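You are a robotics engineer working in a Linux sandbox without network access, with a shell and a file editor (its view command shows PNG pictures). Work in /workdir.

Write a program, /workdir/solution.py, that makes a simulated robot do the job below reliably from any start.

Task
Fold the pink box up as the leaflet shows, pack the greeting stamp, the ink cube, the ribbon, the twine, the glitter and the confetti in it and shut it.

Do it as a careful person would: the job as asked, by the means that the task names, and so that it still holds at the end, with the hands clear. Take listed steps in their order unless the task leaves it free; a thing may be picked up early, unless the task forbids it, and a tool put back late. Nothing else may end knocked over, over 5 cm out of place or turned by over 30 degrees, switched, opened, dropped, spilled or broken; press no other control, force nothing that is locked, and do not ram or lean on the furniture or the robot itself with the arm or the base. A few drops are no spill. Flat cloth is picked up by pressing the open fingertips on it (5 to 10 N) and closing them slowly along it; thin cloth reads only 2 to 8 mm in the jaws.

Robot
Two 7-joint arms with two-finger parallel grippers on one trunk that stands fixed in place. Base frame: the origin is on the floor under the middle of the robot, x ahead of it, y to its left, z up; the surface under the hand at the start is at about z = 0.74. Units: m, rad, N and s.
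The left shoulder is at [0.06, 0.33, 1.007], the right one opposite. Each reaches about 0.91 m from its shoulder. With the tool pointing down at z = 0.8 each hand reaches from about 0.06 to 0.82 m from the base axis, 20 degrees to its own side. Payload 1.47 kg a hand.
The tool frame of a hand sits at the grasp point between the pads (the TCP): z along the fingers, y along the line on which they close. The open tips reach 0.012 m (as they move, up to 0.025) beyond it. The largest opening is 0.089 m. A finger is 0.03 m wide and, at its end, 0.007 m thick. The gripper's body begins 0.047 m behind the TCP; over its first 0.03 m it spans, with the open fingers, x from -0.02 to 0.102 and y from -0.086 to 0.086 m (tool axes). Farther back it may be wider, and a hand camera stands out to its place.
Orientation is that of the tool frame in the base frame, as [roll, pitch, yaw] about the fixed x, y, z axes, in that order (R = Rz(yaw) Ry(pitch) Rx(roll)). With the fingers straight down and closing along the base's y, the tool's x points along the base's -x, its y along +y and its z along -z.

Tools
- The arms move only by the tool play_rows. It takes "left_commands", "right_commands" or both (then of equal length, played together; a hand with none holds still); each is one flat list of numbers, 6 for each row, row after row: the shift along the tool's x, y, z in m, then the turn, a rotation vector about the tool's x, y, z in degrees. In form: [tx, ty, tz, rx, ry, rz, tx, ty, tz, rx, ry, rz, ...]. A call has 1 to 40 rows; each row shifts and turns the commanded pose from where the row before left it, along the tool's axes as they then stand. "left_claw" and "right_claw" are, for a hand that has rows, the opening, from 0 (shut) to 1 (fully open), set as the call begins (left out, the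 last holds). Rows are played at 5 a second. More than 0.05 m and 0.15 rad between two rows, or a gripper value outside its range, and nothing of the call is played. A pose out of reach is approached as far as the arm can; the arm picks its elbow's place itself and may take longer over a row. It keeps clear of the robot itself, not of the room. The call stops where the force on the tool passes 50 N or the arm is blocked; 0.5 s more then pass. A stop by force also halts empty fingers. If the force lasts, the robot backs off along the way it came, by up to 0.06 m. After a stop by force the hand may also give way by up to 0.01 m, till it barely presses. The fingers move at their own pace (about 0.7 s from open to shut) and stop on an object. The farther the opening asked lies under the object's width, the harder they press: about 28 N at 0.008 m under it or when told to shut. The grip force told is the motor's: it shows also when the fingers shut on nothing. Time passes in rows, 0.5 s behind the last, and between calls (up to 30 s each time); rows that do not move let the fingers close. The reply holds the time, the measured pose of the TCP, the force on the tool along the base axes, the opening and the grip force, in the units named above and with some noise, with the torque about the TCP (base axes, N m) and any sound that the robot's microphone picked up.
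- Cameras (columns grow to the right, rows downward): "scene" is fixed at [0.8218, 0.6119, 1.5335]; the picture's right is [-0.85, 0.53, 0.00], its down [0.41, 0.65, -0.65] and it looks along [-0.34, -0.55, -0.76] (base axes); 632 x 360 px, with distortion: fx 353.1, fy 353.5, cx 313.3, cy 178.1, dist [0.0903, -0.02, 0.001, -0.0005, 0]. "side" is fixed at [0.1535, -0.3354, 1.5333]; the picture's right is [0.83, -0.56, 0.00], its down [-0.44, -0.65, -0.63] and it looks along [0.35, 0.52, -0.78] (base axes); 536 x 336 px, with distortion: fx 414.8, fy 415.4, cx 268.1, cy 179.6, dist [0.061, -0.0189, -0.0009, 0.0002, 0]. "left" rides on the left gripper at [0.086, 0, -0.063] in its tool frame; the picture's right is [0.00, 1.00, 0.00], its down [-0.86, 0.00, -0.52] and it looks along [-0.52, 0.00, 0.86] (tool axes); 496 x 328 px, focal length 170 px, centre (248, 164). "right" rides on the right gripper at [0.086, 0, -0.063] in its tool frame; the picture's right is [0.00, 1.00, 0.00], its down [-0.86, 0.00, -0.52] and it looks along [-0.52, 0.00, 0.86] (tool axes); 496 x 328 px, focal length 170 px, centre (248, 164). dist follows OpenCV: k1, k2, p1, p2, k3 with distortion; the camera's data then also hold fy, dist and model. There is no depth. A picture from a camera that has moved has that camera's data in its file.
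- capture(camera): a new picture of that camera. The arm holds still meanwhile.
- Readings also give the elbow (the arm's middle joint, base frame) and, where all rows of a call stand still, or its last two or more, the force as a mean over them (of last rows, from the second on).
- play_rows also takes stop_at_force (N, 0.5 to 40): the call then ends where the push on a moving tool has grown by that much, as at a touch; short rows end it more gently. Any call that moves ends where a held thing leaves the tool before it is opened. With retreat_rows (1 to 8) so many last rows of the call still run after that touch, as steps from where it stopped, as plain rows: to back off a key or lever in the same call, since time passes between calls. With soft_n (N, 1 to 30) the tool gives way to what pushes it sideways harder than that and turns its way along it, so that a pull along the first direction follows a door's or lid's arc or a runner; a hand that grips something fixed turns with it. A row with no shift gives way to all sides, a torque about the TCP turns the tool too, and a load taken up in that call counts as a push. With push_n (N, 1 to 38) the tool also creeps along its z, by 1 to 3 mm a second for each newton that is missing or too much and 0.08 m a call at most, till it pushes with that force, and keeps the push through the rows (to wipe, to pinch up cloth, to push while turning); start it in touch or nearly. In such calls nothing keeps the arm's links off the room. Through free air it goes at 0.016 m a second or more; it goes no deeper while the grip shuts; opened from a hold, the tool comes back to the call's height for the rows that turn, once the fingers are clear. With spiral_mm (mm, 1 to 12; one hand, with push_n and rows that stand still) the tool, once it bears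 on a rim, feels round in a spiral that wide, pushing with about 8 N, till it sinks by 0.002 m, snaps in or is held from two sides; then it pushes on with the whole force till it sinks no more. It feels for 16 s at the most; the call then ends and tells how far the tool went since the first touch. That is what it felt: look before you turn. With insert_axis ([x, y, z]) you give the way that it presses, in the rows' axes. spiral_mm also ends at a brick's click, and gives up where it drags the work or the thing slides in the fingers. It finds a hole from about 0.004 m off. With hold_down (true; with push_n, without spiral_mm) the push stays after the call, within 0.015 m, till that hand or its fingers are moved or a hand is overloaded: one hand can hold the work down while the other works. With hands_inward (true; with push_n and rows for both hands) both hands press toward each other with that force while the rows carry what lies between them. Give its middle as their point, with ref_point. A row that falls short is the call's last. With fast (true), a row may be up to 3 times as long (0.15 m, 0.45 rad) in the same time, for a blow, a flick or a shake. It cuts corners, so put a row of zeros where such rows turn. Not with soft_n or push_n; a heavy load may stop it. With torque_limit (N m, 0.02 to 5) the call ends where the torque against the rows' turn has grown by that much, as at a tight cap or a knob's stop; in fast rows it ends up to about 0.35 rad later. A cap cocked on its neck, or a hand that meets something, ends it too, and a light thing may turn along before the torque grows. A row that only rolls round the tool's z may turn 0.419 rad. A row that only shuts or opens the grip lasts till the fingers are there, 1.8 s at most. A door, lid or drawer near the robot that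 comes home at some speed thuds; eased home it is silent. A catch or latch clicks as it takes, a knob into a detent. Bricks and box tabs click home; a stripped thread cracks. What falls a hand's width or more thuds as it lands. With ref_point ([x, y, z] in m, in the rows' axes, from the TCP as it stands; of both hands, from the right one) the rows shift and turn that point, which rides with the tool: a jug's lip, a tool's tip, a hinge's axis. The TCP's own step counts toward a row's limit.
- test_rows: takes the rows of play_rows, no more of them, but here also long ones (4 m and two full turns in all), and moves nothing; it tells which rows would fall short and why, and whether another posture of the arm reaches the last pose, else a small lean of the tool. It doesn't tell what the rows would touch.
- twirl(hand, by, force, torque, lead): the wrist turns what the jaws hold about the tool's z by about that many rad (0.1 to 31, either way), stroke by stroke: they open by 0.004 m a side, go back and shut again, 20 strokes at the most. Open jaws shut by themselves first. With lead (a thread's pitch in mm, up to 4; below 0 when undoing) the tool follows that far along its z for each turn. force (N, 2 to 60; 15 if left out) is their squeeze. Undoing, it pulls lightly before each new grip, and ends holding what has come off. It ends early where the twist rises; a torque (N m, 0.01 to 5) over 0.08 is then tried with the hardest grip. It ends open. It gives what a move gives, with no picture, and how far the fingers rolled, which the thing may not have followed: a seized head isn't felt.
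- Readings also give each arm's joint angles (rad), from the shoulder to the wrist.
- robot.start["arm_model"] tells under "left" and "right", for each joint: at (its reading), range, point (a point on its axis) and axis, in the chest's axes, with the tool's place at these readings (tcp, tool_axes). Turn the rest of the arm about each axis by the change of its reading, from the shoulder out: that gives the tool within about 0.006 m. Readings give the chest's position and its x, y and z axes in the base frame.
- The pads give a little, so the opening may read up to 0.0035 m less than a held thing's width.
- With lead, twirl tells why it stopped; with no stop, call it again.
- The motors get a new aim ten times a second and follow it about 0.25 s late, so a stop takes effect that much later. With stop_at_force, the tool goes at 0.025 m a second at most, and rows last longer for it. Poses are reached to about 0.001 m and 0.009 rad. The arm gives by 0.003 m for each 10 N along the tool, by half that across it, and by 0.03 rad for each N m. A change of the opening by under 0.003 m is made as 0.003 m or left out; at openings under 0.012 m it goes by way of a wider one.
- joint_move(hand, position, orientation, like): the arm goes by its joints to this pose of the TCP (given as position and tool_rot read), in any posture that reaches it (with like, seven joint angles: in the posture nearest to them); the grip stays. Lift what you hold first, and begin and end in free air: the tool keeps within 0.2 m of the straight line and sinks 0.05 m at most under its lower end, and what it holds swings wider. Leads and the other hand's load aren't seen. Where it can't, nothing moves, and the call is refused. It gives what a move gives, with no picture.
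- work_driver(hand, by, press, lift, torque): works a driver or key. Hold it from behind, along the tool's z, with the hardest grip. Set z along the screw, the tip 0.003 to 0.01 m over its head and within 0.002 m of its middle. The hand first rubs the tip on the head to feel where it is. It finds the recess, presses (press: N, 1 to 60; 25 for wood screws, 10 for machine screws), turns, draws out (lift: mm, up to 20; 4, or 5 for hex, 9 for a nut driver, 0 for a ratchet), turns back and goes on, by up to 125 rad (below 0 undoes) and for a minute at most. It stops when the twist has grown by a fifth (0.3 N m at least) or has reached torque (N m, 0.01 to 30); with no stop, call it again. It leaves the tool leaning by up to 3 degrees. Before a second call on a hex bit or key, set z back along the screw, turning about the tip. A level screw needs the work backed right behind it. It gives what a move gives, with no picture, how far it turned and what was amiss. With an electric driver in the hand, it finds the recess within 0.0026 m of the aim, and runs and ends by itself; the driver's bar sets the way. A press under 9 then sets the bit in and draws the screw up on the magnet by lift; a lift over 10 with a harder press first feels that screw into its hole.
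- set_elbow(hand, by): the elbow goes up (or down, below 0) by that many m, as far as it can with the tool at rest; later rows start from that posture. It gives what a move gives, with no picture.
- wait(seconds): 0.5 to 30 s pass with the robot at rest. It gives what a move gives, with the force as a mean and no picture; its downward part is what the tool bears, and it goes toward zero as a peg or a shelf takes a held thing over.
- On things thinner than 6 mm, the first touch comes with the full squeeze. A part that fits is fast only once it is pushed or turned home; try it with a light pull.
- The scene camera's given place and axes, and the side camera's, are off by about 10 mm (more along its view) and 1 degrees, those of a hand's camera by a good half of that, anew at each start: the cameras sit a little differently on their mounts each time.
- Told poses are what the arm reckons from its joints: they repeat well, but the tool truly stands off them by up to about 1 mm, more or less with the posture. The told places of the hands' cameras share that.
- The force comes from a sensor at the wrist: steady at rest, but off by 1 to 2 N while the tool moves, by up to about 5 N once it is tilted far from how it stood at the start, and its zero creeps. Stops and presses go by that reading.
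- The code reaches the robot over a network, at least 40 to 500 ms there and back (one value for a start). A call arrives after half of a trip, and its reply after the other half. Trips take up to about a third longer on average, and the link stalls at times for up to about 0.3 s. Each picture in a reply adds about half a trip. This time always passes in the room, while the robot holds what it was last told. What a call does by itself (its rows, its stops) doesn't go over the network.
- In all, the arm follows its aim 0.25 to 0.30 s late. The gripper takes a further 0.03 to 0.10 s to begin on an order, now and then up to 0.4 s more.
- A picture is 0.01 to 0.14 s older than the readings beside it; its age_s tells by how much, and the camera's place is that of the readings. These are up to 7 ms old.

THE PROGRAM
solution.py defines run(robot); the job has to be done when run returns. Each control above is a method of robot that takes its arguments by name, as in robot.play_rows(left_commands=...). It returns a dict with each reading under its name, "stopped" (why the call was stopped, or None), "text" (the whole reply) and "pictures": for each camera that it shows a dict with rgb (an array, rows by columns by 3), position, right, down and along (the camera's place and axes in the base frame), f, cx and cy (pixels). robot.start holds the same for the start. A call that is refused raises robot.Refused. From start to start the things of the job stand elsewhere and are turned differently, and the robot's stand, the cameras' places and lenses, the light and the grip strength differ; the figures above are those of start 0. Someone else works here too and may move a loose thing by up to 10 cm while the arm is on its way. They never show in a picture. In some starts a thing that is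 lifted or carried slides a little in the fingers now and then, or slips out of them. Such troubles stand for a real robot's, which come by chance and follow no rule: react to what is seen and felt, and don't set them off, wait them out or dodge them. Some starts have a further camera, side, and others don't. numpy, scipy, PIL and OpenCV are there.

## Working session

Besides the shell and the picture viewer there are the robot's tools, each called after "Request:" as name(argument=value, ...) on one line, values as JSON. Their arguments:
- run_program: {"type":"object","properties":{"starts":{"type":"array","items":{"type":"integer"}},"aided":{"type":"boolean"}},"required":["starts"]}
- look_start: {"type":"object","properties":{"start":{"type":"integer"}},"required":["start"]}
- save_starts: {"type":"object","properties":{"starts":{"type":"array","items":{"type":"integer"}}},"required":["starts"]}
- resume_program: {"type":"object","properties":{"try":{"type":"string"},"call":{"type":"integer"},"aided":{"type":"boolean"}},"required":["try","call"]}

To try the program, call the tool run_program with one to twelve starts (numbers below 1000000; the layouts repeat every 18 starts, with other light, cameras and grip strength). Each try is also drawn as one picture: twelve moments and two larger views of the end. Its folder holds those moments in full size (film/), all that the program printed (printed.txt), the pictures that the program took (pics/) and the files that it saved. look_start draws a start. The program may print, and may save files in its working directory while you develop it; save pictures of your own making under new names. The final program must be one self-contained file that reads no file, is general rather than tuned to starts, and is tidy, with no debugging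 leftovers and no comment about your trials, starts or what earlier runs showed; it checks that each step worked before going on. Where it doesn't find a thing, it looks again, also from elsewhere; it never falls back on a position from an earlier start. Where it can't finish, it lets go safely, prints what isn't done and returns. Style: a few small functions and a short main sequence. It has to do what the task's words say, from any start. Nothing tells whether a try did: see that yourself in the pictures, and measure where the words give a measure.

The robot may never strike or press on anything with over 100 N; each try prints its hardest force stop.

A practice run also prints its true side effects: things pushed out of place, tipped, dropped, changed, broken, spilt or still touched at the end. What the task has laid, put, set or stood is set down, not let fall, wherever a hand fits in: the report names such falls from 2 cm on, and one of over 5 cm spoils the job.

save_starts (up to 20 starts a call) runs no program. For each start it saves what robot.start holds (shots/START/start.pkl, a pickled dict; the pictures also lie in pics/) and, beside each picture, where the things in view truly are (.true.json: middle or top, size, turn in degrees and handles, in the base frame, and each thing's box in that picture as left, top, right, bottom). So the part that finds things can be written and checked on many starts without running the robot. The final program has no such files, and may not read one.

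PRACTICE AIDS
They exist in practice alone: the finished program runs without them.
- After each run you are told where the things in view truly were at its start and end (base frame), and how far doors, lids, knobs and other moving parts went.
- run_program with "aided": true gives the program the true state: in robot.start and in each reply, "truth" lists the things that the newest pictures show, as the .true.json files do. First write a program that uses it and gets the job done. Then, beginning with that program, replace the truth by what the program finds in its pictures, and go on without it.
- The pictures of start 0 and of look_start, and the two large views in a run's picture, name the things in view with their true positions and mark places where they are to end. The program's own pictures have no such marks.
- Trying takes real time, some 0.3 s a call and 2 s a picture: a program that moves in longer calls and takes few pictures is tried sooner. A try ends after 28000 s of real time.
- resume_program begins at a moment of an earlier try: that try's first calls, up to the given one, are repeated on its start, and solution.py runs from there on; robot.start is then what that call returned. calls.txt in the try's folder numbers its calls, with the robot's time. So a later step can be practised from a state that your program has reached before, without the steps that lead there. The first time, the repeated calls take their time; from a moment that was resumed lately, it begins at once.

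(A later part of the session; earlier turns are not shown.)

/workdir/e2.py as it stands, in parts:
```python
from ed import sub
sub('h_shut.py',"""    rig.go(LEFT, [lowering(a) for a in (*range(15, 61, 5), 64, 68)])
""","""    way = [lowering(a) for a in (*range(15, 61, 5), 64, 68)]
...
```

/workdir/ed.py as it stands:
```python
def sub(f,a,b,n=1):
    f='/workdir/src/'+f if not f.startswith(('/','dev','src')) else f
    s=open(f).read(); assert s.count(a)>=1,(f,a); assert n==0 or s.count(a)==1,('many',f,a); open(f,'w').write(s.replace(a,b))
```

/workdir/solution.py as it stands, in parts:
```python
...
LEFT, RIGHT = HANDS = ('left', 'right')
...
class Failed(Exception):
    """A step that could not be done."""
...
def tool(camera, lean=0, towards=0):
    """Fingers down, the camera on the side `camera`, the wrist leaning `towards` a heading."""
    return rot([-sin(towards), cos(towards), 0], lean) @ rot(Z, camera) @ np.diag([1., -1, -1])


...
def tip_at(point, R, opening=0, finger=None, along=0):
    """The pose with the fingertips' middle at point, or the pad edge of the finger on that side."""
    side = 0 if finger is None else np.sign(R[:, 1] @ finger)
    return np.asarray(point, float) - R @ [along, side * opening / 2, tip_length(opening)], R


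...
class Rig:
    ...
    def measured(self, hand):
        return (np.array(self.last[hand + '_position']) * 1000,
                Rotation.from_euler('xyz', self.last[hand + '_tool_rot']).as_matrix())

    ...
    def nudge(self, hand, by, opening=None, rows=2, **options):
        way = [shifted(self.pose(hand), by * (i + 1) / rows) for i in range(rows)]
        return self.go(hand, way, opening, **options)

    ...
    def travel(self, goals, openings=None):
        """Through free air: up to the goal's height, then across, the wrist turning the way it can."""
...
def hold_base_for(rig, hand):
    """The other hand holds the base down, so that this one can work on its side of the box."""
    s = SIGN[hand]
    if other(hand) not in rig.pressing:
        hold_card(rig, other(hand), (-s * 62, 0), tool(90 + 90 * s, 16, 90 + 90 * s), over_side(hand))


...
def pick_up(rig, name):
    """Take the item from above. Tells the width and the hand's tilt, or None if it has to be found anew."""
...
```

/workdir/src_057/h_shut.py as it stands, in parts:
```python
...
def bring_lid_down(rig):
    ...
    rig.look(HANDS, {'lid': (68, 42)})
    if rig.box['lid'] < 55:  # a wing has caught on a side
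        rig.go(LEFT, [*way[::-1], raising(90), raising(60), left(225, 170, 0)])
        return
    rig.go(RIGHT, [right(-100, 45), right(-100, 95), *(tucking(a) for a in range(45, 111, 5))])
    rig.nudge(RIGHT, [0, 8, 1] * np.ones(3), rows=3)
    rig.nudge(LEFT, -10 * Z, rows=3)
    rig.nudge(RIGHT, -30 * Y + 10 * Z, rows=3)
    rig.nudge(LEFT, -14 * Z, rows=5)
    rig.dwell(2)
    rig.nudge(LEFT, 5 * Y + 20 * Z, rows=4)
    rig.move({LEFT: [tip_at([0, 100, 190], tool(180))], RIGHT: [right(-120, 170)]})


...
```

```bash
cd /workdir; for n in 95 106 97 90 107; do echo == $n; awk '/^== 11/{p=1} p' runs/058_start$n/log.txt | tail -15 | head -12 | cut -c1-150; done
```

```text
== 95
484 L 1,267,75
485 L -1,90,130 con(-64,27,17) gli(75,-34,14) gre(3,-20,15) ink(-5,30,18) l=6 rib(-60,-23,15) twi(54,29,17) [-2,2|1 t3]
486 L -1,39,60 con(-63,27,12) gre(3,-22,12) ink(-4,29,12) bw=90 l=67 rib(-60,-24,12) twi(55,28,12) [-1,0|1]
  look  487L  488R  d3 [-2,0|0] mis 0.019 lid:67 0.4s
489 R 0,-65,63 F0,-3,0 bw=87 l=70 lf=100
490 R 0,-58,64 F0,-4,0 lf=113
491 L 0,41,55 e0,3,5 F-1,2,9 l=76 [-1,1|0]
492 R 0,-84,74 gli(74,-39,12) l=79 lf=93 [-2,-2|0] STOP stopped in row 3 (left hand): the held thing left the tool; the comman
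493 R -1,-85,75
494 L 0,38,41 e0,0,5 F0,-2,8 l=87 [-1,-2|0]
495 wait [-2,-1|0]
496 L -1,44,57
== 106
458 L 1,270,71
459 L 0,90,128 con(-63,28,17) gli(62,-16,15) gre(8,-20,15) ink(-4,28,17) l=7 rib(-58,-20,15) twi(56,29,17) [1,3|1 t3]
460 L 0,38,58 q-0.1,0.4,0.4,2.0,0.0,1.2,1.9 con(-63,27,12) gli(62,-18,12) gre(8,-22,12) ink(-3,27,12) bw=90 l=69 rib(-59,-21,12) twi(56,27,12) [1,1|0]
  look  461L  462R  d2 [-1,0|0] mis 0.024 lid:68 0.4s
463 R 0,-66,64 F0,-4,0 bw=87 l=72 lf=100 [-1,-1|0]
464 R 0,-57,64 F-1,-3,0 lf=120
465 L -1,41,52 e0,3,3 F0,2,10 l=78 [-1,1|1]
466 R 0,-85,75 l=80 lf=93 [-1,-1|1] STOP stopped in row 3 (left hand): the held thing left the tool; the comman
467 R 0,-86,75 [-1,-2|1]
468 L -2,38,34 F0,0,3 l=92 lf=87
469 wait
470 L -2,43,53
== 97
420 L 1,266,71 e1,-1,-2
421 L 0,89,127 con(-64,30,17) gli(61,-19,15) gre(3,-18,15) ink(-6,31,18) bw=89 l=6 rib(-61,-19,15) twi(55,29,18) [0,2|0 t3]
422 L 0,37,57 F1,0,3 q-0.1,0.4,0.5,2.0,-0.0,1.2,1.9 con(-64,28,12) gli(61,-22,12) gre(3,-20,12) ink(-6,29,12) l=69 rib(-61,-21,12) twi(55,27,12) [0,0|
  look  423L  424R  d4 [2,1|0] mis 0.010 lid:68 0.4s
425 R -1,-65,63 F1,-3,0 l=73 lf=98 [1,1|0]
426 R -1,-58,63 e-1,-3,-1 F1,-5,-1 bw=86 lf=113
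427 L 3,41,52 e1,2,3 F-1,3,11 l=78 [2,2|0]
428 R 1,-84,74 l=82 lf=92 [2,0|0] STOP stopped in row 3 (left hand): the held thing left the tool; the comman
429 R 0,-85,75
430 L 3,37,35 F0,-1,4 l=92 lf=88
431 wait
432 L 3,43,53
== 90
491 L 0,267,73
492 L 1,89,129 con(-61,27,17) ink(-3,25,17) l=6 twi(56,26,18) [1,1|1 t3]
493 L 0,38,59 q-0.1,0.4,0.5,2.0,-0.0,1.2,2.0 con(-62,25,12) ink(-3,24,12) bw=90 l=67 twi(57,25,12) [1,-1|1]
  look  494L  495R  d2 [0,0|1] mis 0.010 lid:68 0.4s
496 R 1,-66,63 e1,-2,0 bw=87 l=71 lf=100 [0,-1|0]
497 R 1,-58,64 e1,-3,0 F1,-3,0 lf=112
498 L 0,41,54 e1,2,5 F0,3,7 l=77 [0,1|0]
499 R 2,-85,75 l=80 lf=93 [0,-1|0] STOP stopped in row 3 (left hand): the held thing left the tool; the comman
500 R 1,-86,75
501 L 0,39,38 e1,0,3 l=90 lf=89
502 wait
503 L -1,44,55
== 107
534 L -1,268,73
535 L 0,90,131 con(20,31,28) gre(2,-19,15) ink(-7,29,18) l=6 twi(58,27,18) [0,2|0 t3]
536 L 0,38,60 q-0.1,0.4,0.5,2.0,-0.0,1.2,2.0 con(19,23,23) gre(2,-21,12) ink(-7,28,12) bw=90 l=66 twi(58,26,12) [1,0|0]
  look  537L  538R  d2 [0,-1|0] mis 0.016 lid:67 0.4s
539 R 0,-66,63 F1,-3,-1 bw=87 l=70 lf=102 [0,0|0]
540 R 0,-58,63 e0,-2,-2 F0,-3,-1 lf=118 [-1,0|0]
541 L -1,39,54 e0,2,5 F-2,2,9 l=76 [0,0|0]
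542 R 0,-77,71 lf=92 [0,-1|0] STOP stopped in row 3 (left hand): the held thing left the tool; the comman
543 R 0,-85,74
544 L 0,38,39 e1,1,4 F-2,-1,3 l=88
545 wait
546 L -1,43,58 e0,1,3
```

```bash
cd /workdir; cat > e5.py <<'E'
from ed import sub
sub('h_shut.py','''    rig.nudge(LEFT, -14 * Z, rows=5)
''','''    rig.nudge(LEFT, -13 * Z, rows=5)
    rig.nudge(LEFT, (rig.aim[LEFT][0] - rig.measured(LEFT)[0]) * Z)  # by as much as the arm has given
''')
E
python3 e5.py; cat src/*.py > solution.py; cat >> solution.py <<'E'


def _fail(rig):
    if rig.box['x'] > 500:
        rig.travel({LEFT: tip_at([-200, 60, 200], tool(90, 10, 180))})
        print(pick_up(rig, 'ribbon')); rig.nudge(RIGHT, 80 * Z)
    else:
        hold_base_for(rig, RIGHT)
    raise Failed('of a test')
STEPS = {'find the flat box': survey, 'test': _fail, 'rest': None}
E
```

```text
(no output)
```

Request:
run_program(starts=[2,4], aided=true)

```text
start 2: the program ran to its end; ended at 68 s after 34 calls; force stops 0; side effects: none; picture: runs/059_start2/film.png
truly, at the start (base frame, m): pink box middle [0.522, 0.199, 0.741], turned -72.0 degrees; greeting stamp middle [0.741, -0.166, 0.757], turned 83.0 degrees; pink box inside top [0.523, 0.199, 0.743], turned -72.0 degrees; ink cube middle [0.756, -0.077, 0.757], turned 69.0 degrees; ribbon middle [0.567, -0.125, 0.757], turned 68.0 degrees; twine middle [0.589, -0.036, 0.757], turned 86.0 degrees; glitter middle [0.654, -0.149, 0.757], turned 84.0 degrees; confetti middle [0.675, -0.059, 0.757], turned 70.0 degrees; pink box front wall middle [0.436, 0.171, 0.741], turned to -0.0 degrees (shut 90.0, open 0.0); pink box wall top middle [0.41, 0.163, 0.741], turned to -0.0 degrees (shut 90.0, open 0.0); pink box inner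 wall middle [0.385, 0.154, 0.741], turned to -0.0 degrees (shut 90.0, open 0.0); pink box right front ear middle [0.473, 0.051, 0.741], turned to -0.0 degrees (shut 90.0, open 0.0); pink box right side middle [0.561, 0.08, 0.741], turned to 0.0 degrees (shut 90.0, open 0.0); pink box left front ear middle [0.395, 0.289, 0.741], turned to -0.0 degrees (shut 90.0, open 0.0); pink box back wall middle [0.608, 0.227, 0.741], turned to -0.0 degrees (shut 90.0, open 0.0); pink box left side middle [0.483, 0.318, 0.741], turned to 0.0 degrees (shut 90.0, open 0.0)
truly, at the end (base frame, m): pink box middle [0.522, 0.199, 0.741], turned -72.0 degrees; greeting stamp middle [0.741, -0.166, 0.757], turned 83.0 degrees; pink box inside top [0.523, 0.199, 0.743], turned -72.0 degrees; ink cube middle [0.756, -0.077, 0.757], turned 69.0 degrees; ribbon middle [0.568, -0.125, 0.757], turned 68.0 degrees; twine middle [0.589, -0.036, 0.757], turned 86.0 degrees; glitter middle [0.654, -0.149, 0.757], turned 84.0 degrees; confetti middle [0.675, -0.059, 0.757], turned 70.0 degrees; project board middle [0.663, -0.102, 0.744], turned 77.0 degrees; pink box right front ear middle [0.473, 0.051, 0.741], turned to -0.0 degrees (shut 90.0, open 0.0); pink box right side middle [0.561, 0.08, 0.741], turned to 0.0 degrees (shut 90.0, open 0.0); pink box right back ear middle [0.646, 0.108, 0.741], turned to 0.0 degrees (shut 90.0, open 0.0); pink box left back ear middle [0.568, 0.345, 0.741], turned to 0.0 degrees (shut 90.0, open 0.0); pink box left side middle [0.483, 0.318, 0.741], turned to 0.0 degrees (shut 90.0, open 0.0); pink box right lid wing middle [0.727, 0.145, 0.741], turned to 0.0 degrees (shut 90.0, open 0.0); pink box left lid wing middle [0.656, 0.363, 0.741], turned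 to 0.0 degrees (shut 90.0, open 0.0)
truly, parts that move: pink box front wall turns from 90 (shut) to 0 (open) degrees: -0 at the start, -0 to -0 on the way, -0 at the end; pink box wall top turns from 90 (shut) to 0 (open) degrees: -0 at the start, -0 to -0 on the way, -0 at the end; pink box inner wall turns from 90 (shut) to 0 (open) degrees: -0 at the start, -0 to -0 on the way, -0 at the end; pink box right front ear turns from 90 (shut) to 0 (open) degrees: -0 at the start, -0 to -0 on the way, -0 at the end; pink box right side turns from 90 (shut) to 0 (open) degrees: 0 at the start, 0 to 0 on the way, 0 at the end; pink box left front ear turns from 90 (shut) to 0 (open) degrees: -0 at the start, -0 to -0 on the way, -0 at the end; pink box back wall turns from 90 (shut) to 0 (open) degrees: -0 at the start, -0 to -0 on the way, -0 at the end; pink box left side turns from 90 (shut) to 0 (open) degrees: 0 at the start, 0 to 0 on the way, 0 at the end
(48, 0)
Stopped, as of a test. Not done: test, rest.

start 4: the program ran to its end; ended at 43 s after 29 calls; force stops 0; side effects: none; picture: runs/059_start4/film.png
truly, at the start (base frame, m): pink box middle [0.463, 0.192, 0.741], turned -88.0 degrees; greeting stamp middle [0.482, -0.355, 0.757], turned 9.0 degrees; pink box inside top [0.465, 0.192, 0.743], turned -88.0 degrees; ink cube middle [0.571, -0.346, 0.757], turned -5.0 degrees; ribbon middle [0.472, -0.178, 0.757], turned -6.0 degrees; twine middle [0.564, -0.173, 0.757], turned 12.0 degrees; glitter middle [0.474, -0.268, 0.757], turned 10.0 degrees; confetti middle [0.566, -0.263, 0.757], turned -4.0 degrees; pink box right front ear middle [0.375, 0.064, 0.741], turned to -0.0 degrees (shut 90.0, open 0.0); pink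 box right side middle [0.468, 0.067, 0.741], turned to 0.0 degrees (shut 90.0, open 0.0); pink box front wall middle [0.373, 0.189, 0.741], turned to -0.0 degrees (shut 90.0, open 0.0); pink box wall top middle [0.346, 0.188, 0.741], turned to -0.0 degrees (shut 90.0, open 0.0); pink box inner wall middle [0.32, 0.187, 0.741], turned to -0.0 degrees (shut 90.0, open 0.0); project board middle [0.522, -0.263, 0.744], turned 3.0 degrees; pink box right back ear middle [0.557, 0.07, 0.741], turned to 0.0 degrees (shut 90.0, open 0.0); pink box back wall middle [0.554, 0.195, 0.741], turned to -0.0 degrees (shut 90.0, open 0.0)
truly, at the end (base frame, m): pink box middle [0.463, 0.192, 0.741], turned -88.0 degrees; greeting stamp middle [0.482, -0.355, 0.757], turned 9.0 degrees; pink box inside top [0.465, 0.192, 0.743], turned -88.0 degrees; ink cube middle [0.571, -0.346, 0.757], turned -5.0 degrees; ribbon middle [0.472, -0.178, 0.757], turned -6.0 degrees; twine middle [0.564, -0.173, 0.757], turned 12.0 degrees; glitter middle [0.474, -0.268, 0.757], turned 10.0 degrees; confetti middle [0.566, -0.263, 0.757], turned -4.0 degrees; pink box left side middle [0.459, 0.317, 0.742], turned to 0.1 degrees (shut 90.0, open 0.0); pink box back wall middle [0.553, 0.196, 0.742], turned to 0.0 degrees (shut 90.0, open 0.0); pink box front wall middle [0.373, 0.189, 0.742], turned to 0.0 degrees (shut 90.0, open 0.0); pink box left back ear middle [0.548, 0.32, 0.742], turned to 0.1 degrees (shut 90.0, open 0.0); pink box left front ear middle [0.366, 0.314, 0.742], turned to 0.0 degrees (shut 90.0, open 0.0); pink box wall top middle [0.346, 0.188, 0.742], turned to -0.0 degrees (shut 90.0, open 0.0); pink box inner wall middle [0.32, 0.187, 0.742], turned to -0.0 degrees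 (shut 90.0, open 0.0); pink box right side middle [0.468, 0.067, 0.742], turned to 0.0 degrees (shut 90.0, open 0.0)
truly, parts that move: pink box right front ear turns from 90 (shut) to 0 (open) degrees: -0 at the start, -0 to -0 on the way, -0 at the end; pink box right side turns from 90 (shut) to 0 (open) degrees: 0 at the start, 0 to 0 on the way, 0 at the end; pink box front wall turns from 90 (shut) to 0 (open) degrees: -0 at the start, -0 to -0 on the way, 0 at the end; pink box wall top turns from 90 (shut) to 0 (open) degrees: -0 at the start, -0 to -0 on the way, -0 at the end; pink box inner wall turns from 90 (shut) to 0 (open) degrees: -0 at the start, -0 to -0 on the way, -0 at the end; pink box right back ear turns from 90 (shut) to 0 (open) degrees: 0 at the start, 0 to 0 on the way, 0 at the end; pink box back wall turns from 90 (shut) to 0 (open) degrees: -0 at the start, -0 to 0.1 on the way, 0 at the end; pink box left front ear turns from 90 (shut) to 0 (open) degrees: -0 at the start, -0 to -0 on the way, 0 at the end
Stopped, as of a test. Not done: test, rest.
```

```bash
cd /workdir; cat src/*.py > solution.py; cp solution.py final_2.py; python3 - <<'E'
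import ast,re
s=open('/workdir/solution.py').read()
print(len(s.split('\n')),'lines; long:',[(i+1,len(l)) for i,l in enumerate(s.split('\n')) if len(l)>120])
t=ast.parse(s)
names=[n.name for n in ast.walk(t) if isinstance(n,ast.FunctionDef)]+[x.id for n in t.body if isinstance(n,ast.Assign) for tg in n.targets for x in ast.walk(tg) if isinstance(x,ast.Name)]
print('unused',[n for n in names if len(re.findall(r'\b'+n+r'\b',s))<2])
E
grep -n -E "print\(|open\(|pickle|truth|import " solution.py; grep -n "  # " solution.py | sed -E 's/^([0-9]+):.*  # /\1 /'
```

```text
1446 lines; long: []
unused ['run']
6:import re
7:from contextlib import suppress
8:from itertools import product
10:import cv2
11:import numpy as np
12:from scipy.spatial.transform import Rotation
1338:    print(f'The {name} slipped from the jaws over the box and could not be taken up again.')
1440:        print('The box is folded, packed and shut.')
1442:        print(f'Stopped, as {reason}. Not done: {", ".join(to_do)}.')
176 zero for wood, pink card and any blend of the two
180 the gripper's own body
365 a pause, so that the corner isn't cut
445 the stop comes some rows late
891 the ears slip under the fold
1054 its printed border shows even on wood of its own colour
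1078 the tins of glitter and confetti
1079 glare washes the colour out
1145 the surest first: some look alike
1317 it may have slid in the jaws
1387 a wing has caught on a side
1395 by as much as the arm has given
```

Request:
run_program(starts=[212,213,214,215,216,217,218,219,220,221,222,223], aided=false)

```text
start 212: the program ran to its end; ended at 762 s after 411 calls; force stops 0; side effects: none; picture: runs/060_start212/film.png
truly, at the start (base frame, m): pink box middle [0.537, 0.252, 0.741], turned -15.0 degrees; greeting stamp middle [0.553, -0.278, 0.757], turned 0.0 degrees; pink box inside top [0.537, 0.253, 0.743], turned -15.0 degrees; ink cube middle [0.643, -0.283, 0.757], turned -14.0 degrees; ribbon middle [0.573, -0.101, 0.757], turned -15.0 degrees; twine middle [0.664, -0.111, 0.757], turned 3.0 degrees; glitter middle [0.56, -0.19, 0.757], turned 1.0 degrees; confetti middle [0.651, -0.2, 0.757], turned -13.0 degrees; pink box front wall middle [0.513, 0.165, 0.741], turned to -0.0 degrees (shut 90.0, open 0.0); project board middle [0.608, -0.194, 0.744], turned -6.0 degrees; pink box wall top middle [0.506, 0.139, 0.741], turned to -0.0 degrees (shut 90.0, open 0.0); pink box inner wall middle [0.499, 0.113, 0.741], turned to -0.0 degrees (shut 90.0, open 0.0); pink box left front ear middle [0.392, 0.195, 0.741], turned to -0.0 degrees (shut 90.0, open 0.0); pink box left side middle [0.416, 0.285, 0.741], turned to 0.0 degrees (shut 90.0, open 0.0); pink box right front ear middle [0.633, 0.13, 0.741], turned to -0.0 degrees (shut 90.0, open 0.0); pink box back wall middle [0.561, 0.339, 0.741], turned to -0.0 degrees (shut 90.0, open 0.0)
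truly, at the end (base frame, m): pink box middle [0.404, 0.188, 0.741], turned -86.0 degrees; greeting stamp middle [0.384, 0.18, 0.752], turned 95.0 degrees; pink box inside top [0.405, 0.188, 0.743], turned -86.0 degrees; ink cube middle [0.432, 0.195, 0.752], turned 94.0 degrees; ribbon middle [0.377, 0.247, 0.752], turned 65.0 degrees; twine middle [0.435, 0.135, 0.752], turned 83.0 degrees; glitter middle [0.388, 0.125, 0.752], turned 84.0 degrees; confetti middle [0.428, 0.253, 0.752], turned 67.0 degrees; pink box wall top middle [0.34, 0.183, 0.789], turned to 82.0 degrees (shut 90.0, open 0.0); pink box front wall middle [0.337, 0.183, 0.765], turned to 89.4 degrees (shut 90.0, open 0.0); pink box lid flap middle [0.348, 0.184, 0.77], turned to 87.4 degrees (shut 90.0, open 0.0); pink box inner wall middle [0.344, 0.184, 0.766], turned to 97.0 degrees (shut 90.0, open 0.0); pink box lid middle [0.411, 0.188, 0.789], turned to 92.1 degrees (shut 90.0, open 0.0); pink box back wall middle [0.471, 0.192, 0.765], turned to 87.3 degrees (shut 90.0, open 0.0); pink box right front ear middle [0.345, 0.111, 0.765], turned to 89.6 degrees (shut 90.0, open 0.0); pink box left front ear middle [0.336, 0.256, 0.765], turned to 89.6 degrees (shut 90.0, open 0.0)
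truly, parts that move: pink box front wall turns from 90 (shut) to 0 (open) degrees: -0 at the start, -0 to 90.6 on the way, 89.4 at the end; pink box wall top turns from 90 (shut) to 0 (open) degrees: -0 at the start, -0 to 97.8 on the way, 82 at the end; pink box inner wall turns from 90 (shut) to 0 (open) degrees: -0 at the start, -0 to 108.7 on the way, 97 at the end; pink box left front ear turns from 90 (shut) to 0 (open) degrees: -0 at the start, -6.8 to 100.6 on the way, 89.6 at the end; pink box left side turns from 90 (shut) to 0 (open) degrees: 0 at the start, 0 to 137.8 on the way, 88.8 at the end; pink box right front ear turns from 90 (shut) to 0 (open) degrees: -0 at the start, -6.7 to 97.5 on the way, 89.6 at the end; pink box back wall turns from 90 (shut) to 0 (open) degrees: -0 at the start, -0.4 to 90.5 on the way, 87.3 at the end; pink box left back ear turns from 90 (shut) to 0 (open) degrees: 0 at the start, -6.8 to 172 on the way, 89.5 at the end
The box is folded, packed and shut.

start 213: the program ran to its end; ended at 739 s after 394 calls; force stops 0; side effects: none; picture: runs/060_start213/film.png
truly, at the start (base frame, m): pink box middle [0.464, 0.157, 0.741], turned -107.0 degrees; greeting stamp middle [0.562, -0.281, 0.757], turned 82.0 degrees; pink box inside top [0.466, 0.156, 0.743], turned -107.0 degrees; ink cube middle [0.579, -0.192, 0.757], turned 68.0 degrees; ribbon middle [0.389, -0.237, 0.757], turned 67.0 degrees; twine middle [0.412, -0.147, 0.757], turned 85.0 degrees; glitter middle [0.476, -0.262, 0.757], turned 83.0 degrees; confetti middle [0.498, -0.173, 0.757], turned 69.0 degrees; pink box right side middle [0.428, 0.037, 0.741], turned to 0.0 degrees (shut 90.0, open 0.0); pink box right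 back ear middle [0.514, 0.011, 0.741], turned to 0.0 degrees (shut 90.0, open 0.0); pink box back wall middle [0.551, 0.131, 0.741], turned to -0.0 degrees (shut 90.0, open 0.0); pink box right front ear middle [0.34, 0.063, 0.741], turned to -0.0 degrees (shut 90.0, open 0.0); pink box front wall middle [0.378, 0.183, 0.741], turned to -0.0 degrees (shut 90.0, open 0.0); project board middle [0.486, -0.215, 0.744], turned 76.0 degrees; pink box wall top middle [0.352, 0.19, 0.741], turned to -0.0 degrees (shut 90.0, open 0.0); pink box inner wall middle [0.327, 0.198, 0.741], turned to -0.0 degrees (shut 90.0, open 0.0)
truly, at the end (base frame, m): pink box middle [0.403, 0.184, 0.741], turned -86.0 degrees; greeting stamp middle [0.382, 0.18, 0.752], turned -176.0 degrees; pink box inside top [0.405, 0.184, 0.743], turned -86.0 degrees; ink cube middle [0.43, 0.191, 0.752], turned -177.0 degrees; ribbon middle [0.377, 0.243, 0.752], turned 146.0 degrees; twine middle [0.435, 0.129, 0.752], turned 149.0 degrees; glitter middle [0.388, 0.121, 0.752], turned 162.0 degrees; confetti middle [0.427, 0.249, 0.752], turned 148.0 degrees; pink box wall top middle [0.34, 0.18, 0.789], turned to 82.7 degrees (shut 90.0, open 0.0); pink box lid flap middle [0.348, 0.18, 0.774], turned to 88.5 degrees (shut 90.0, open 0.0); pink box front wall middle [0.337, 0.18, 0.765], turned to 89.4 degrees (shut 90.0, open 0.0); pink box inner wall middle [0.344, 0.18, 0.766], turned to 96.3 degrees (shut 90.0, open 0.0); pink box lid middle [0.411, 0.184, 0.791], turned to 90.8 degrees (shut 90.0, open 0.0); pink box right front ear middle [0.345, 0.107, 0.766], turned to 89.6 degrees (shut 90.0, open 0.0); pink box back wall middle [0.471, 0.188, 0.765], turned to 87.1 degrees (shut 90.0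, open 0.0); pink box left front ear middle [0.335, 0.252, 0.766], turned to 89.6 degrees (shut 90.0, open 0.0)
truly, parts that move: pink box right side turns from 90 (shut) to 0 (open) degrees: 0 at the start, 0 to 138.5 on the way, 88.8 at the end; pink box right back ear turns from 90 (shut) to 0 (open) degrees: 0 at the start, -8.3 to 172 on the way, 89.3 at the end; pink box back wall turns from 90 (shut) to 0 (open) degrees: -0 at the start, -0.4 to 90.5 on the way, 87.1 at the end; pink box right front ear turns from 90 (shut) to 0 (open) degrees: -0 at the start, -8.4 to 96.6 on the way, 89.6 at the end; pink box front wall turns from 90 (shut) to 0 (open) degrees: -0 at the start, -0 to 90.6 on the way, 89.4 at the end; pink box wall top turns from 90 (shut) to 0 (open) degrees: -0 at the start, -0 to 98 on the way, 82.7 at the end; pink box inner wall turns from 90 (shut) to 0 (open) degrees: -0 at the start, -0 to 103.6 on the way, 96.3 at the end; pink box left front ear turns from 90 (shut) to 0 (open) degrees: -0 at the start, -8.4 to 99.6 on the way, 89.6 at the end
The box is folded, packed and shut.

start 214: the program ran to its end; ended at 717 s after 417 calls; force stops 0; side effects: none; picture: runs/060_start214/film.png
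truly, at the start (base frame, m): pink box middle [0.478, 0.109, 0.741], turned 98.0 degrees; greeting stamp middle [0.424, -0.105, 0.757], turned -169.0 degrees; pink box inside top [0.476, 0.109, 0.743], turned 98.0 degrees; ink cube middle [0.335, -0.118, 0.757], turned 177.0 degrees; ribbon middle [0.44, -0.282, 0.757], turned 176.0 degrees; twine middle [0.349, -0.291, 0.757], turned -165.0 degrees; glitter middle [0.435, -0.192, 0.757], turned -168.0 degrees; confetti middle [0.343, -0.201, 0.757], turned 179.0 degrees; project board middle [0.387, -0.199, 0.744], turned -175.0 degrees; pink box back wall middle [0.389, 0.096, 0.741], turned to -0.0 degrees (shut 90.0, open 0.0); pink box left back ear middle [0.408, -0.028, 0.741], turned to 0.0 degrees (shut 90.0, open 0.0); pink box lid middle [0.305, 0.083, 0.741], turned to 0.0 degrees (shut 90.0, open 0.0); pink box left lid wing middle [0.319, -0.031, 0.741], turned to 0.0 degrees (shut 90.0, open 0.0); pink box left side middle [0.496, -0.015, 0.741], turned to 0.0 degrees (shut 90.0, open 0.0); pink box lid flap middle [0.225, 0.071, 0.741], turned to 0.0 degrees (shut 90.0, open 0.0); pink box right back ear middle [0.371, 0.219, 0.741], turned to 0.0 degrees (shut 90.0, open 0.0)
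truly, at the end (base frame, m): pink box middle [0.406, 0.182, 0.741], turned -87.0 degrees; greeting stamp middle [0.387, 0.179, 0.752], turned -87.0 degrees; pink box inside top [0.407, 0.182, 0.743], turned -87.0 degrees; ink cube middle [0.435, 0.188, 0.752], turned -87.0 degrees; ribbon middle [0.381, 0.241, 0.752], turned -94.0 degrees; twine middle [0.436, 0.127, 0.752], turned -87.0 degrees; glitter middle [0.391, 0.118, 0.752], turned -90.0 degrees; confetti middle [0.432, 0.246, 0.752], turned -117.0 degrees; pink box wall top middle [0.342, 0.178, 0.789], turned to 82.6 degrees (shut 90.0, open 0.0); pink box front wall middle [0.339, 0.178, 0.765], turned to 89.4 degrees (shut 90.0, open 0.0); pink box lid flap middle [0.351, 0.179, 0.77], turned to 87.3 degrees (shut 90.0, open 0.0); pink box inner wall middle [0.346, 0.178, 0.766], turned to 96.5 degrees (shut 90.0, open 0.0); pink box lid middle [0.413, 0.182, 0.789], turned to 92.2 degrees (shut 90.0, open 0.0); pink box back wall middle [0.473, 0.185, 0.765], turned to 87.3 degrees (shut 90.0, open 0.0); pink box right front ear middle [0.346, 0.106, 0.765], turned to 89.6 degrees (shut 90.0, open 0.0); pink box left front ear middle [0.339, 0.251, 0.765], turned to 89.6 degrees (shut 90.0, open 0.0)
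truly, parts that move: pink box back wall turns from 90 (shut) to 0 (open) degrees: -0 at the start, -0.3 to 90.5 on the way, 87.3 at the end; pink box left back ear turns from 90 (shut) to 0 (open) degrees: 0 at the start, -9 to 172 on the way, 89.4 at the end; pink box lid turns from 90 (shut) to 0 (open) degrees: 0 at the start, -0.8 to 92.2 on the way, 92.2 at the end; pink box left lid wing turns from 90 (shut) to 0 (open) degrees: 0 at the start, 0 to 164.7 on the way, 94.3 at the end; pink box left side turns from 90 (shut) to 0 (open) degrees: 0 at the start, 0 to 138.8 on the way, 88.9 at the end; pink box lid flap turns from 90 (shut) to 0 (open) degrees: 0 at the start, 0 to 112.2 on the way, 87.3 at the end; pink box right back ear turns from 90 (shut) to 0 (open) degrees: 0 at the start, -8.9 to 172 on the way, 89.5 at the end; pink box right side turns from 90 (shut) to 0 (open) degrees: 0 at the start, 0 to 138.8 on the way, 88.8 at the end
The box is folded, packed and shut.

start 215: the program ran to its end; ended at 690 s after 405 calls; force stops 0; side effects: none; picture: runs/060_start215/film.png
truly, at the start (base frame, m): pink box middle [0.546, 0.185, 0.741], turned 4.0 degrees; greeting stamp middle [0.691, -0.173, 0.757], turned 106.0 degrees; pink box inside top [0.546, 0.187, 0.743], turned 4.0 degrees; ink cube middle [0.67, -0.086, 0.757], turned 92.0 degrees; ribbon middle [0.516, -0.205, 0.757], turned 91.0 degrees; twine middle [0.5, -0.114, 0.757], turned 110.0 degrees; glitter middle [0.605, -0.192, 0.757], turned 107.0 degrees; confetti middle [0.589, -0.101, 0.757], turned 94.0 degrees; pink box left side middle [0.421, 0.177, 0.741], turned to 0.0 degrees (shut 90.0, open 0.0); pink box left back ear middle [0.415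, 0.266, 0.741], turned to 0.0 degrees (shut 90.0, open 0.0); pink box left front ear middle [0.428, 0.085, 0.741], turned to -0.0 degrees (shut 90.0, open 0.0); pink box back wall middle [0.54, 0.275, 0.741], turned to -0.0 degrees (shut 90.0, open 0.0); pink box front wall middle [0.553, 0.095, 0.741], turned to -0.0 degrees (shut 90.0, open 0.0); pink box wall top middle [0.554, 0.069, 0.741], turned to -0.0 degrees (shut 90.0, open 0.0); pink box left lid wing middle [0.42, 0.355, 0.741], turned to 0.0 degrees (shut 90.0, open 0.0); pink box inner wall middle [0.556, 0.042, 0.741], turned to -0.0 degrees (shut 90.0, open 0.0)
truly, at the end (base frame, m): pink box middle [0.404, 0.182, 0.741], turned -86.0 degrees; greeting stamp middle [0.383, 0.178, 0.752], turned -176.0 degrees; pink box inside top [0.405, 0.182, 0.743], turned -86.0 degrees; ink cube middle [0.432, 0.189, 0.752], turned -176.0 degrees; ribbon middle [0.378, 0.241, 0.752], turned 171.0 degrees; twine middle [0.435, 0.127, 0.752], turned -169.0 degrees; glitter middle [0.388, 0.118, 0.752], turned -173.0 degrees; confetti middle [0.428, 0.246, 0.752], turned 158.0 degrees; pink box wall top middle [0.34, 0.178, 0.789], turned to 82.4 degrees (shut 90.0, open 0.0); pink box lid flap middle [0.348, 0.179, 0.774], turned to 88.5 degrees (shut 90.0, open 0.0); pink box front wall middle [0.337, 0.178, 0.765], turned to 89.4 degrees (shut 90.0, open 0.0); pink box inner wall middle [0.344, 0.178, 0.766], turned to 96.6 degrees (shut 90.0, open 0.0); pink box right front ear middle [0.345, 0.106, 0.766], turned to 89.6 degrees (shut 90.0, open 0.0); pink box lid middle [0.411, 0.183, 0.791], turned to 90.7 degrees (shut 90.0, open 0.0); pink box left front ear middle [0.336, 0.251, 0.766], turned to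 89.6 degrees (shut 90.0, open 0.0); pink box back wall middle [0.471, 0.186, 0.765], turned to 87.2 degrees (shut 90.0, open 0.0)
truly, parts that move: pink box left side turns from 90 (shut) to 0 (open) degrees: 0 at the start, 0 to 138.5 on the way, 88.8 at the end; pink box left back ear turns from 90 (shut) to 0 (open) degrees: 0 at the start, -8.4 to 172 on the way, 89.4 at the end; pink box left front ear turns from 90 (shut) to 0 (open) degrees: -0 at the start, -8.4 to 100 on the way, 89.6 at the end; pink box back wall turns from 90 (shut) to 0 (open) degrees: -0 at the start, -0.4 to 90.5 on the way, 87.2 at the end; pink box front wall turns from 90 (shut) to 0 (open) degrees: -0 at the start, -0 to 90.6 on the way, 89.4 at the end; pink box wall top turns from 90 (shut) to 0 (open) degrees: -0 at the start, -0 to 98.4 on the way, 82.4 at the end; pink box left lid wing turns from 90 (shut) to 0 (open) degrees: 0 at the start, 0 to 165.6 on the way, 94.8 at the end; pink box inner wall turns from 90 (shut) to 0 (open) degrees: -0 at the start, -0 to 107 on the way, 96.6 at the end
The box is folded, packed and shut.

start 216: the program ran to its end; ended at 674 s after 381 calls; force stops 0; side effects: none; picture: runs/060_start216/film.png
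truly, at the start (base frame, m): pink box middle [0.427, 0.223, 0.741], turned -42.0 degrees; greeting stamp middle [0.494, -0.064, 0.757], turned -89.0 degrees; pink box inside top [0.428, 0.224, 0.743], turned -42.0 degrees; ink cube middle [0.491, -0.154, 0.757], turned -103.0 degrees; ribbon middle [0.671, -0.08, 0.757], turned -104.0 degrees; twine middle [0.663, -0.171, 0.757], turned -86.0 degrees; glitter middle [0.582, -0.069, 0.757], turned -88.0 degrees; confetti middle [0.574, -0.16, 0.757], turned -102.0 degrees; project board middle [0.58, -0.117, 0.744], turned -95.0 degrees; pink box back wall middle [0.486, 0.291, 0.741], turned to -0.0 degrees (shut 90.0, open 0.0); pink box right side middle [0.52, 0.14, 0.741], turned to 0.0 degrees (shut 90.0, open 0.0); pink box front wall middle [0.367, 0.155, 0.741], turned to -0.0 degrees (shut 90.0, open 0.0); pink box right back ear middle [0.58, 0.207, 0.741], turned to 0.0 degrees (shut 90.0, open 0.0); pink box wall top middle [0.349, 0.135, 0.741], turned to -0.0 degrees (shut 90.0, open 0.0); pink box right front ear middle [0.459, 0.071, 0.741], turned to -0.0 degrees (shut 90.0, open 0.0); pink box left side middle [0.333, 0.306, 0.741], turned to 0.0 degrees (shut 90.0, open 0.0)
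truly, at the end (base frame, m): pink box middle [0.4, 0.183, 0.741], turned -86.0 degrees; greeting stamp middle [0.38, 0.177, 0.752], turned 4.0 degrees; pink box inside top [0.402, 0.183, 0.743], turned -86.0 degrees; ink cube middle [0.425, 0.189, 0.752], turned 5.0 degrees; ribbon middle [0.372, 0.241, 0.752], turned -25.0 degrees; twine middle [0.43, 0.128, 0.752], turned -6.0 degrees; glitter middle [0.385, 0.118, 0.752], turned -23.0 degrees; confetti middle [0.422, 0.247, 0.752], turned -22.0 degrees; pink box wall top middle [0.337, 0.178, 0.789], turned to 82.3 degrees (shut 90.0, open 0.0); pink box lid flap middle [0.345, 0.179, 0.772], turned to 87.9 degrees (shut 90.0, open 0.0); pink box front wall middle [0.334, 0.178, 0.765], turned to 89.4 degrees (shut 90.0, open 0.0); pink box inner wall middle [0.341, 0.178, 0.766], turned to 96.7 degrees (shut 90.0, open 0.0); pink box lid middle [0.408, 0.183, 0.79], turned to 91.5 degrees (shut 90.0, open 0.0); pink box right front ear middle [0.342, 0.106, 0.766], turned to 89.6 degrees (shut 90.0, open 0.0); pink box back wall middle [0.468, 0.187, 0.765], turned to 87.2 degrees (shut 90.0, open 0.0); pink box left front ear middle [0.332, 0.251, 0.766], turned to 89.6 degrees (shut 90.0, open 0.0)
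truly, parts that move: pink box back wall turns from 90 (shut) to 0 (open) degrees: -0 at the start, -0.4 to 90.5 on the way, 87.2 at the end; pink box right side turns from 90 (shut) to 0 (open) degrees: 0 at the start, 0 to 138.5 on the way, 88.8 at the end; pink box front wall turns from 90 (shut) to 0 (open) degrees: -0 at the start, -0 to 90.6 on the way, 89.4 at the end; pink box right back ear turns from 90 (shut) to 0 (open) degrees: 0 at the start, -8.3 to 172 on the way, 89.4 at the end; pink box wall top turns from 90 (shut) to 0 (open) degrees: -0 at the start, -0 to 98.4 on the way, 82.3 at the end; pink box right front ear turns from 90 (shut) to 0 (open) degrees: -0 at the start, -8.3 to 99.1 on the way, 89.6 at the end; pink box left side turns from 90 (shut) to 0 (open) degrees: 0 at the start, 0 to 139.1 on the way, 89.1 at the end; pink box left back ear turns from 90 (shut) to 0 (open) degrees: 0 at the start, -9.6 to 172 on the way, 89.4 at the end
The box is folded, packed and shut.

start 217: the program ran to its end; ended at 686 s after 382 calls; force stops 0; side effects: none; picture: runs/060_start217/film.png
truly, at the start (base frame, m): pink box middle [0.462, 0.108, 0.741], turned -55.0 degrees; greeting stamp middle [0.46, -0.142, 0.757], turned 174.0 degrees; pink box inside top [0.463, 0.109, 0.743], turned -55.0 degrees; ink cube middle [0.371, -0.127, 0.757], turned 160.0 degrees; ribbon middle [0.422, -0.316, 0.757], turned 159.0 degrees; twine middle [0.332, -0.296, 0.757], turned 177.0 degrees; glitter middle [0.444, -0.228, 0.757], turned 175.0 degrees; confetti middle [0.355, -0.209, 0.757], turned 161.0 degrees; pink box front wall middle [0.387, 0.056, 0.741], turned to -0.0 degrees (shut 90.0, open 0.0); pink box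 right side middle [0.533, 0.005, 0.741], turned to 0.0 degrees (shut 90.0, open 0.0); pink box wall top middle [0.365, 0.041, 0.741], turned to -0.0 degrees (shut 90.0, open 0.0); pink box right front ear middle [0.457, -0.048, 0.741], turned to -0.0 degrees (shut 90.0, open 0.0); pink box inner wall middle [0.344, 0.026, 0.741], turned to -0.0 degrees (shut 90.0, open 0.0); pink box back wall middle [0.536, 0.159, 0.741], turned to -0.0 degrees (shut 90.0, open 0.0); pink box right back ear middle [0.607, 0.056, 0.741], turned to 0.0 degrees (shut 90.0, open 0.0); pink box left side middle [0.39, 0.21, 0.741], turned to 0.0 degrees (shut 90.0, open 0.0)
truly, at the end (base frame, m): pink box middle [0.407, 0.181, 0.741], turned -86.0 degrees; greeting stamp middle [0.387, 0.176, 0.752], turned -175.0 degrees; pink box inside top [0.409, 0.181, 0.743], turned -86.0 degrees; ink cube middle [0.434, 0.188, 0.752], turned -176.0 degrees; ribbon middle [0.382, 0.239, 0.752], turned -108.0 degrees; twine middle [0.438, 0.126, 0.752], turned -88.0 degrees; glitter middle [0.391, 0.118, 0.752], turned -106.0 degrees; confetti middle [0.428, 0.244, 0.752], turned -119.0 degrees; pink box wall top middle [0.344, 0.176, 0.789], turned to 82.1 degrees (shut 90.0, open 0.0); pink box lid flap middle [0.352, 0.177, 0.773], turned to 88.3 degrees (shut 90.0, open 0.0); pink box front wall middle [0.34, 0.176, 0.765], turned to 89.4 degrees (shut 90.0, open 0.0); pink box inner wall middle [0.348, 0.177, 0.766], turned to 96.9 degrees (shut 90.0, open 0.0); pink box lid middle [0.414, 0.182, 0.79], turned to 91.1 degrees (shut 90.0, open 0.0); pink box back wall middle [0.475, 0.187, 0.765], turned to 87.2 degrees (shut 90.0, open 0.0); pink box left front ear middle [0.338, 0.249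, 0.766], turned to 89.6 degrees (shut 90.0, open 0.0); pink box right front ear middle [0.35, 0.104, 0.766], turned to 89.6 degrees (shut 90.0, open 0.0)
truly, parts that move: pink box front wall turns from 90 (shut) to 0 (open) degrees: -0 at the start, -0 to 90.6 on the way, 89.4 at the end; pink box right side turns from 90 (shut) to 0 (open) degrees: 0 at the start, 0 to 138 on the way, 88.8 at the end; pink box wall top turns from 90 (shut) to 0 (open) degrees: -0 at the start, -0 to 98.4 on the way, 82.1 at the end; pink box right front ear turns from 90 (shut) to 0 (open) degrees: -0 at the start, -7.2 to 98.8 on the way, 89.6 at the end; pink box inner wall turns from 90 (shut) to 0 (open) degrees: -0 at the start, -0 to 108.7 on the way, 96.9 at the end; pink box back wall turns from 90 (shut) to 0 (open) degrees: -0 at the start, -0.4 to 90.5 on the way, 87.2 at the end; pink box right back ear turns from 90 (shut) to 0 (open) degrees: 0 at the start, -7.2 to 171.6 on the way, 89.4 at the end; pink box left side turns from 90 (shut) to 0 (open) degrees: 0 at the start, 0 to 140.5 on the way, 89.1 at the end
The box is folded, packed and shut.

start 218: the program ran to its end; ended at 655 s after 381 calls; force stops 0; side effects: none; picture: runs/060_start218/film.png
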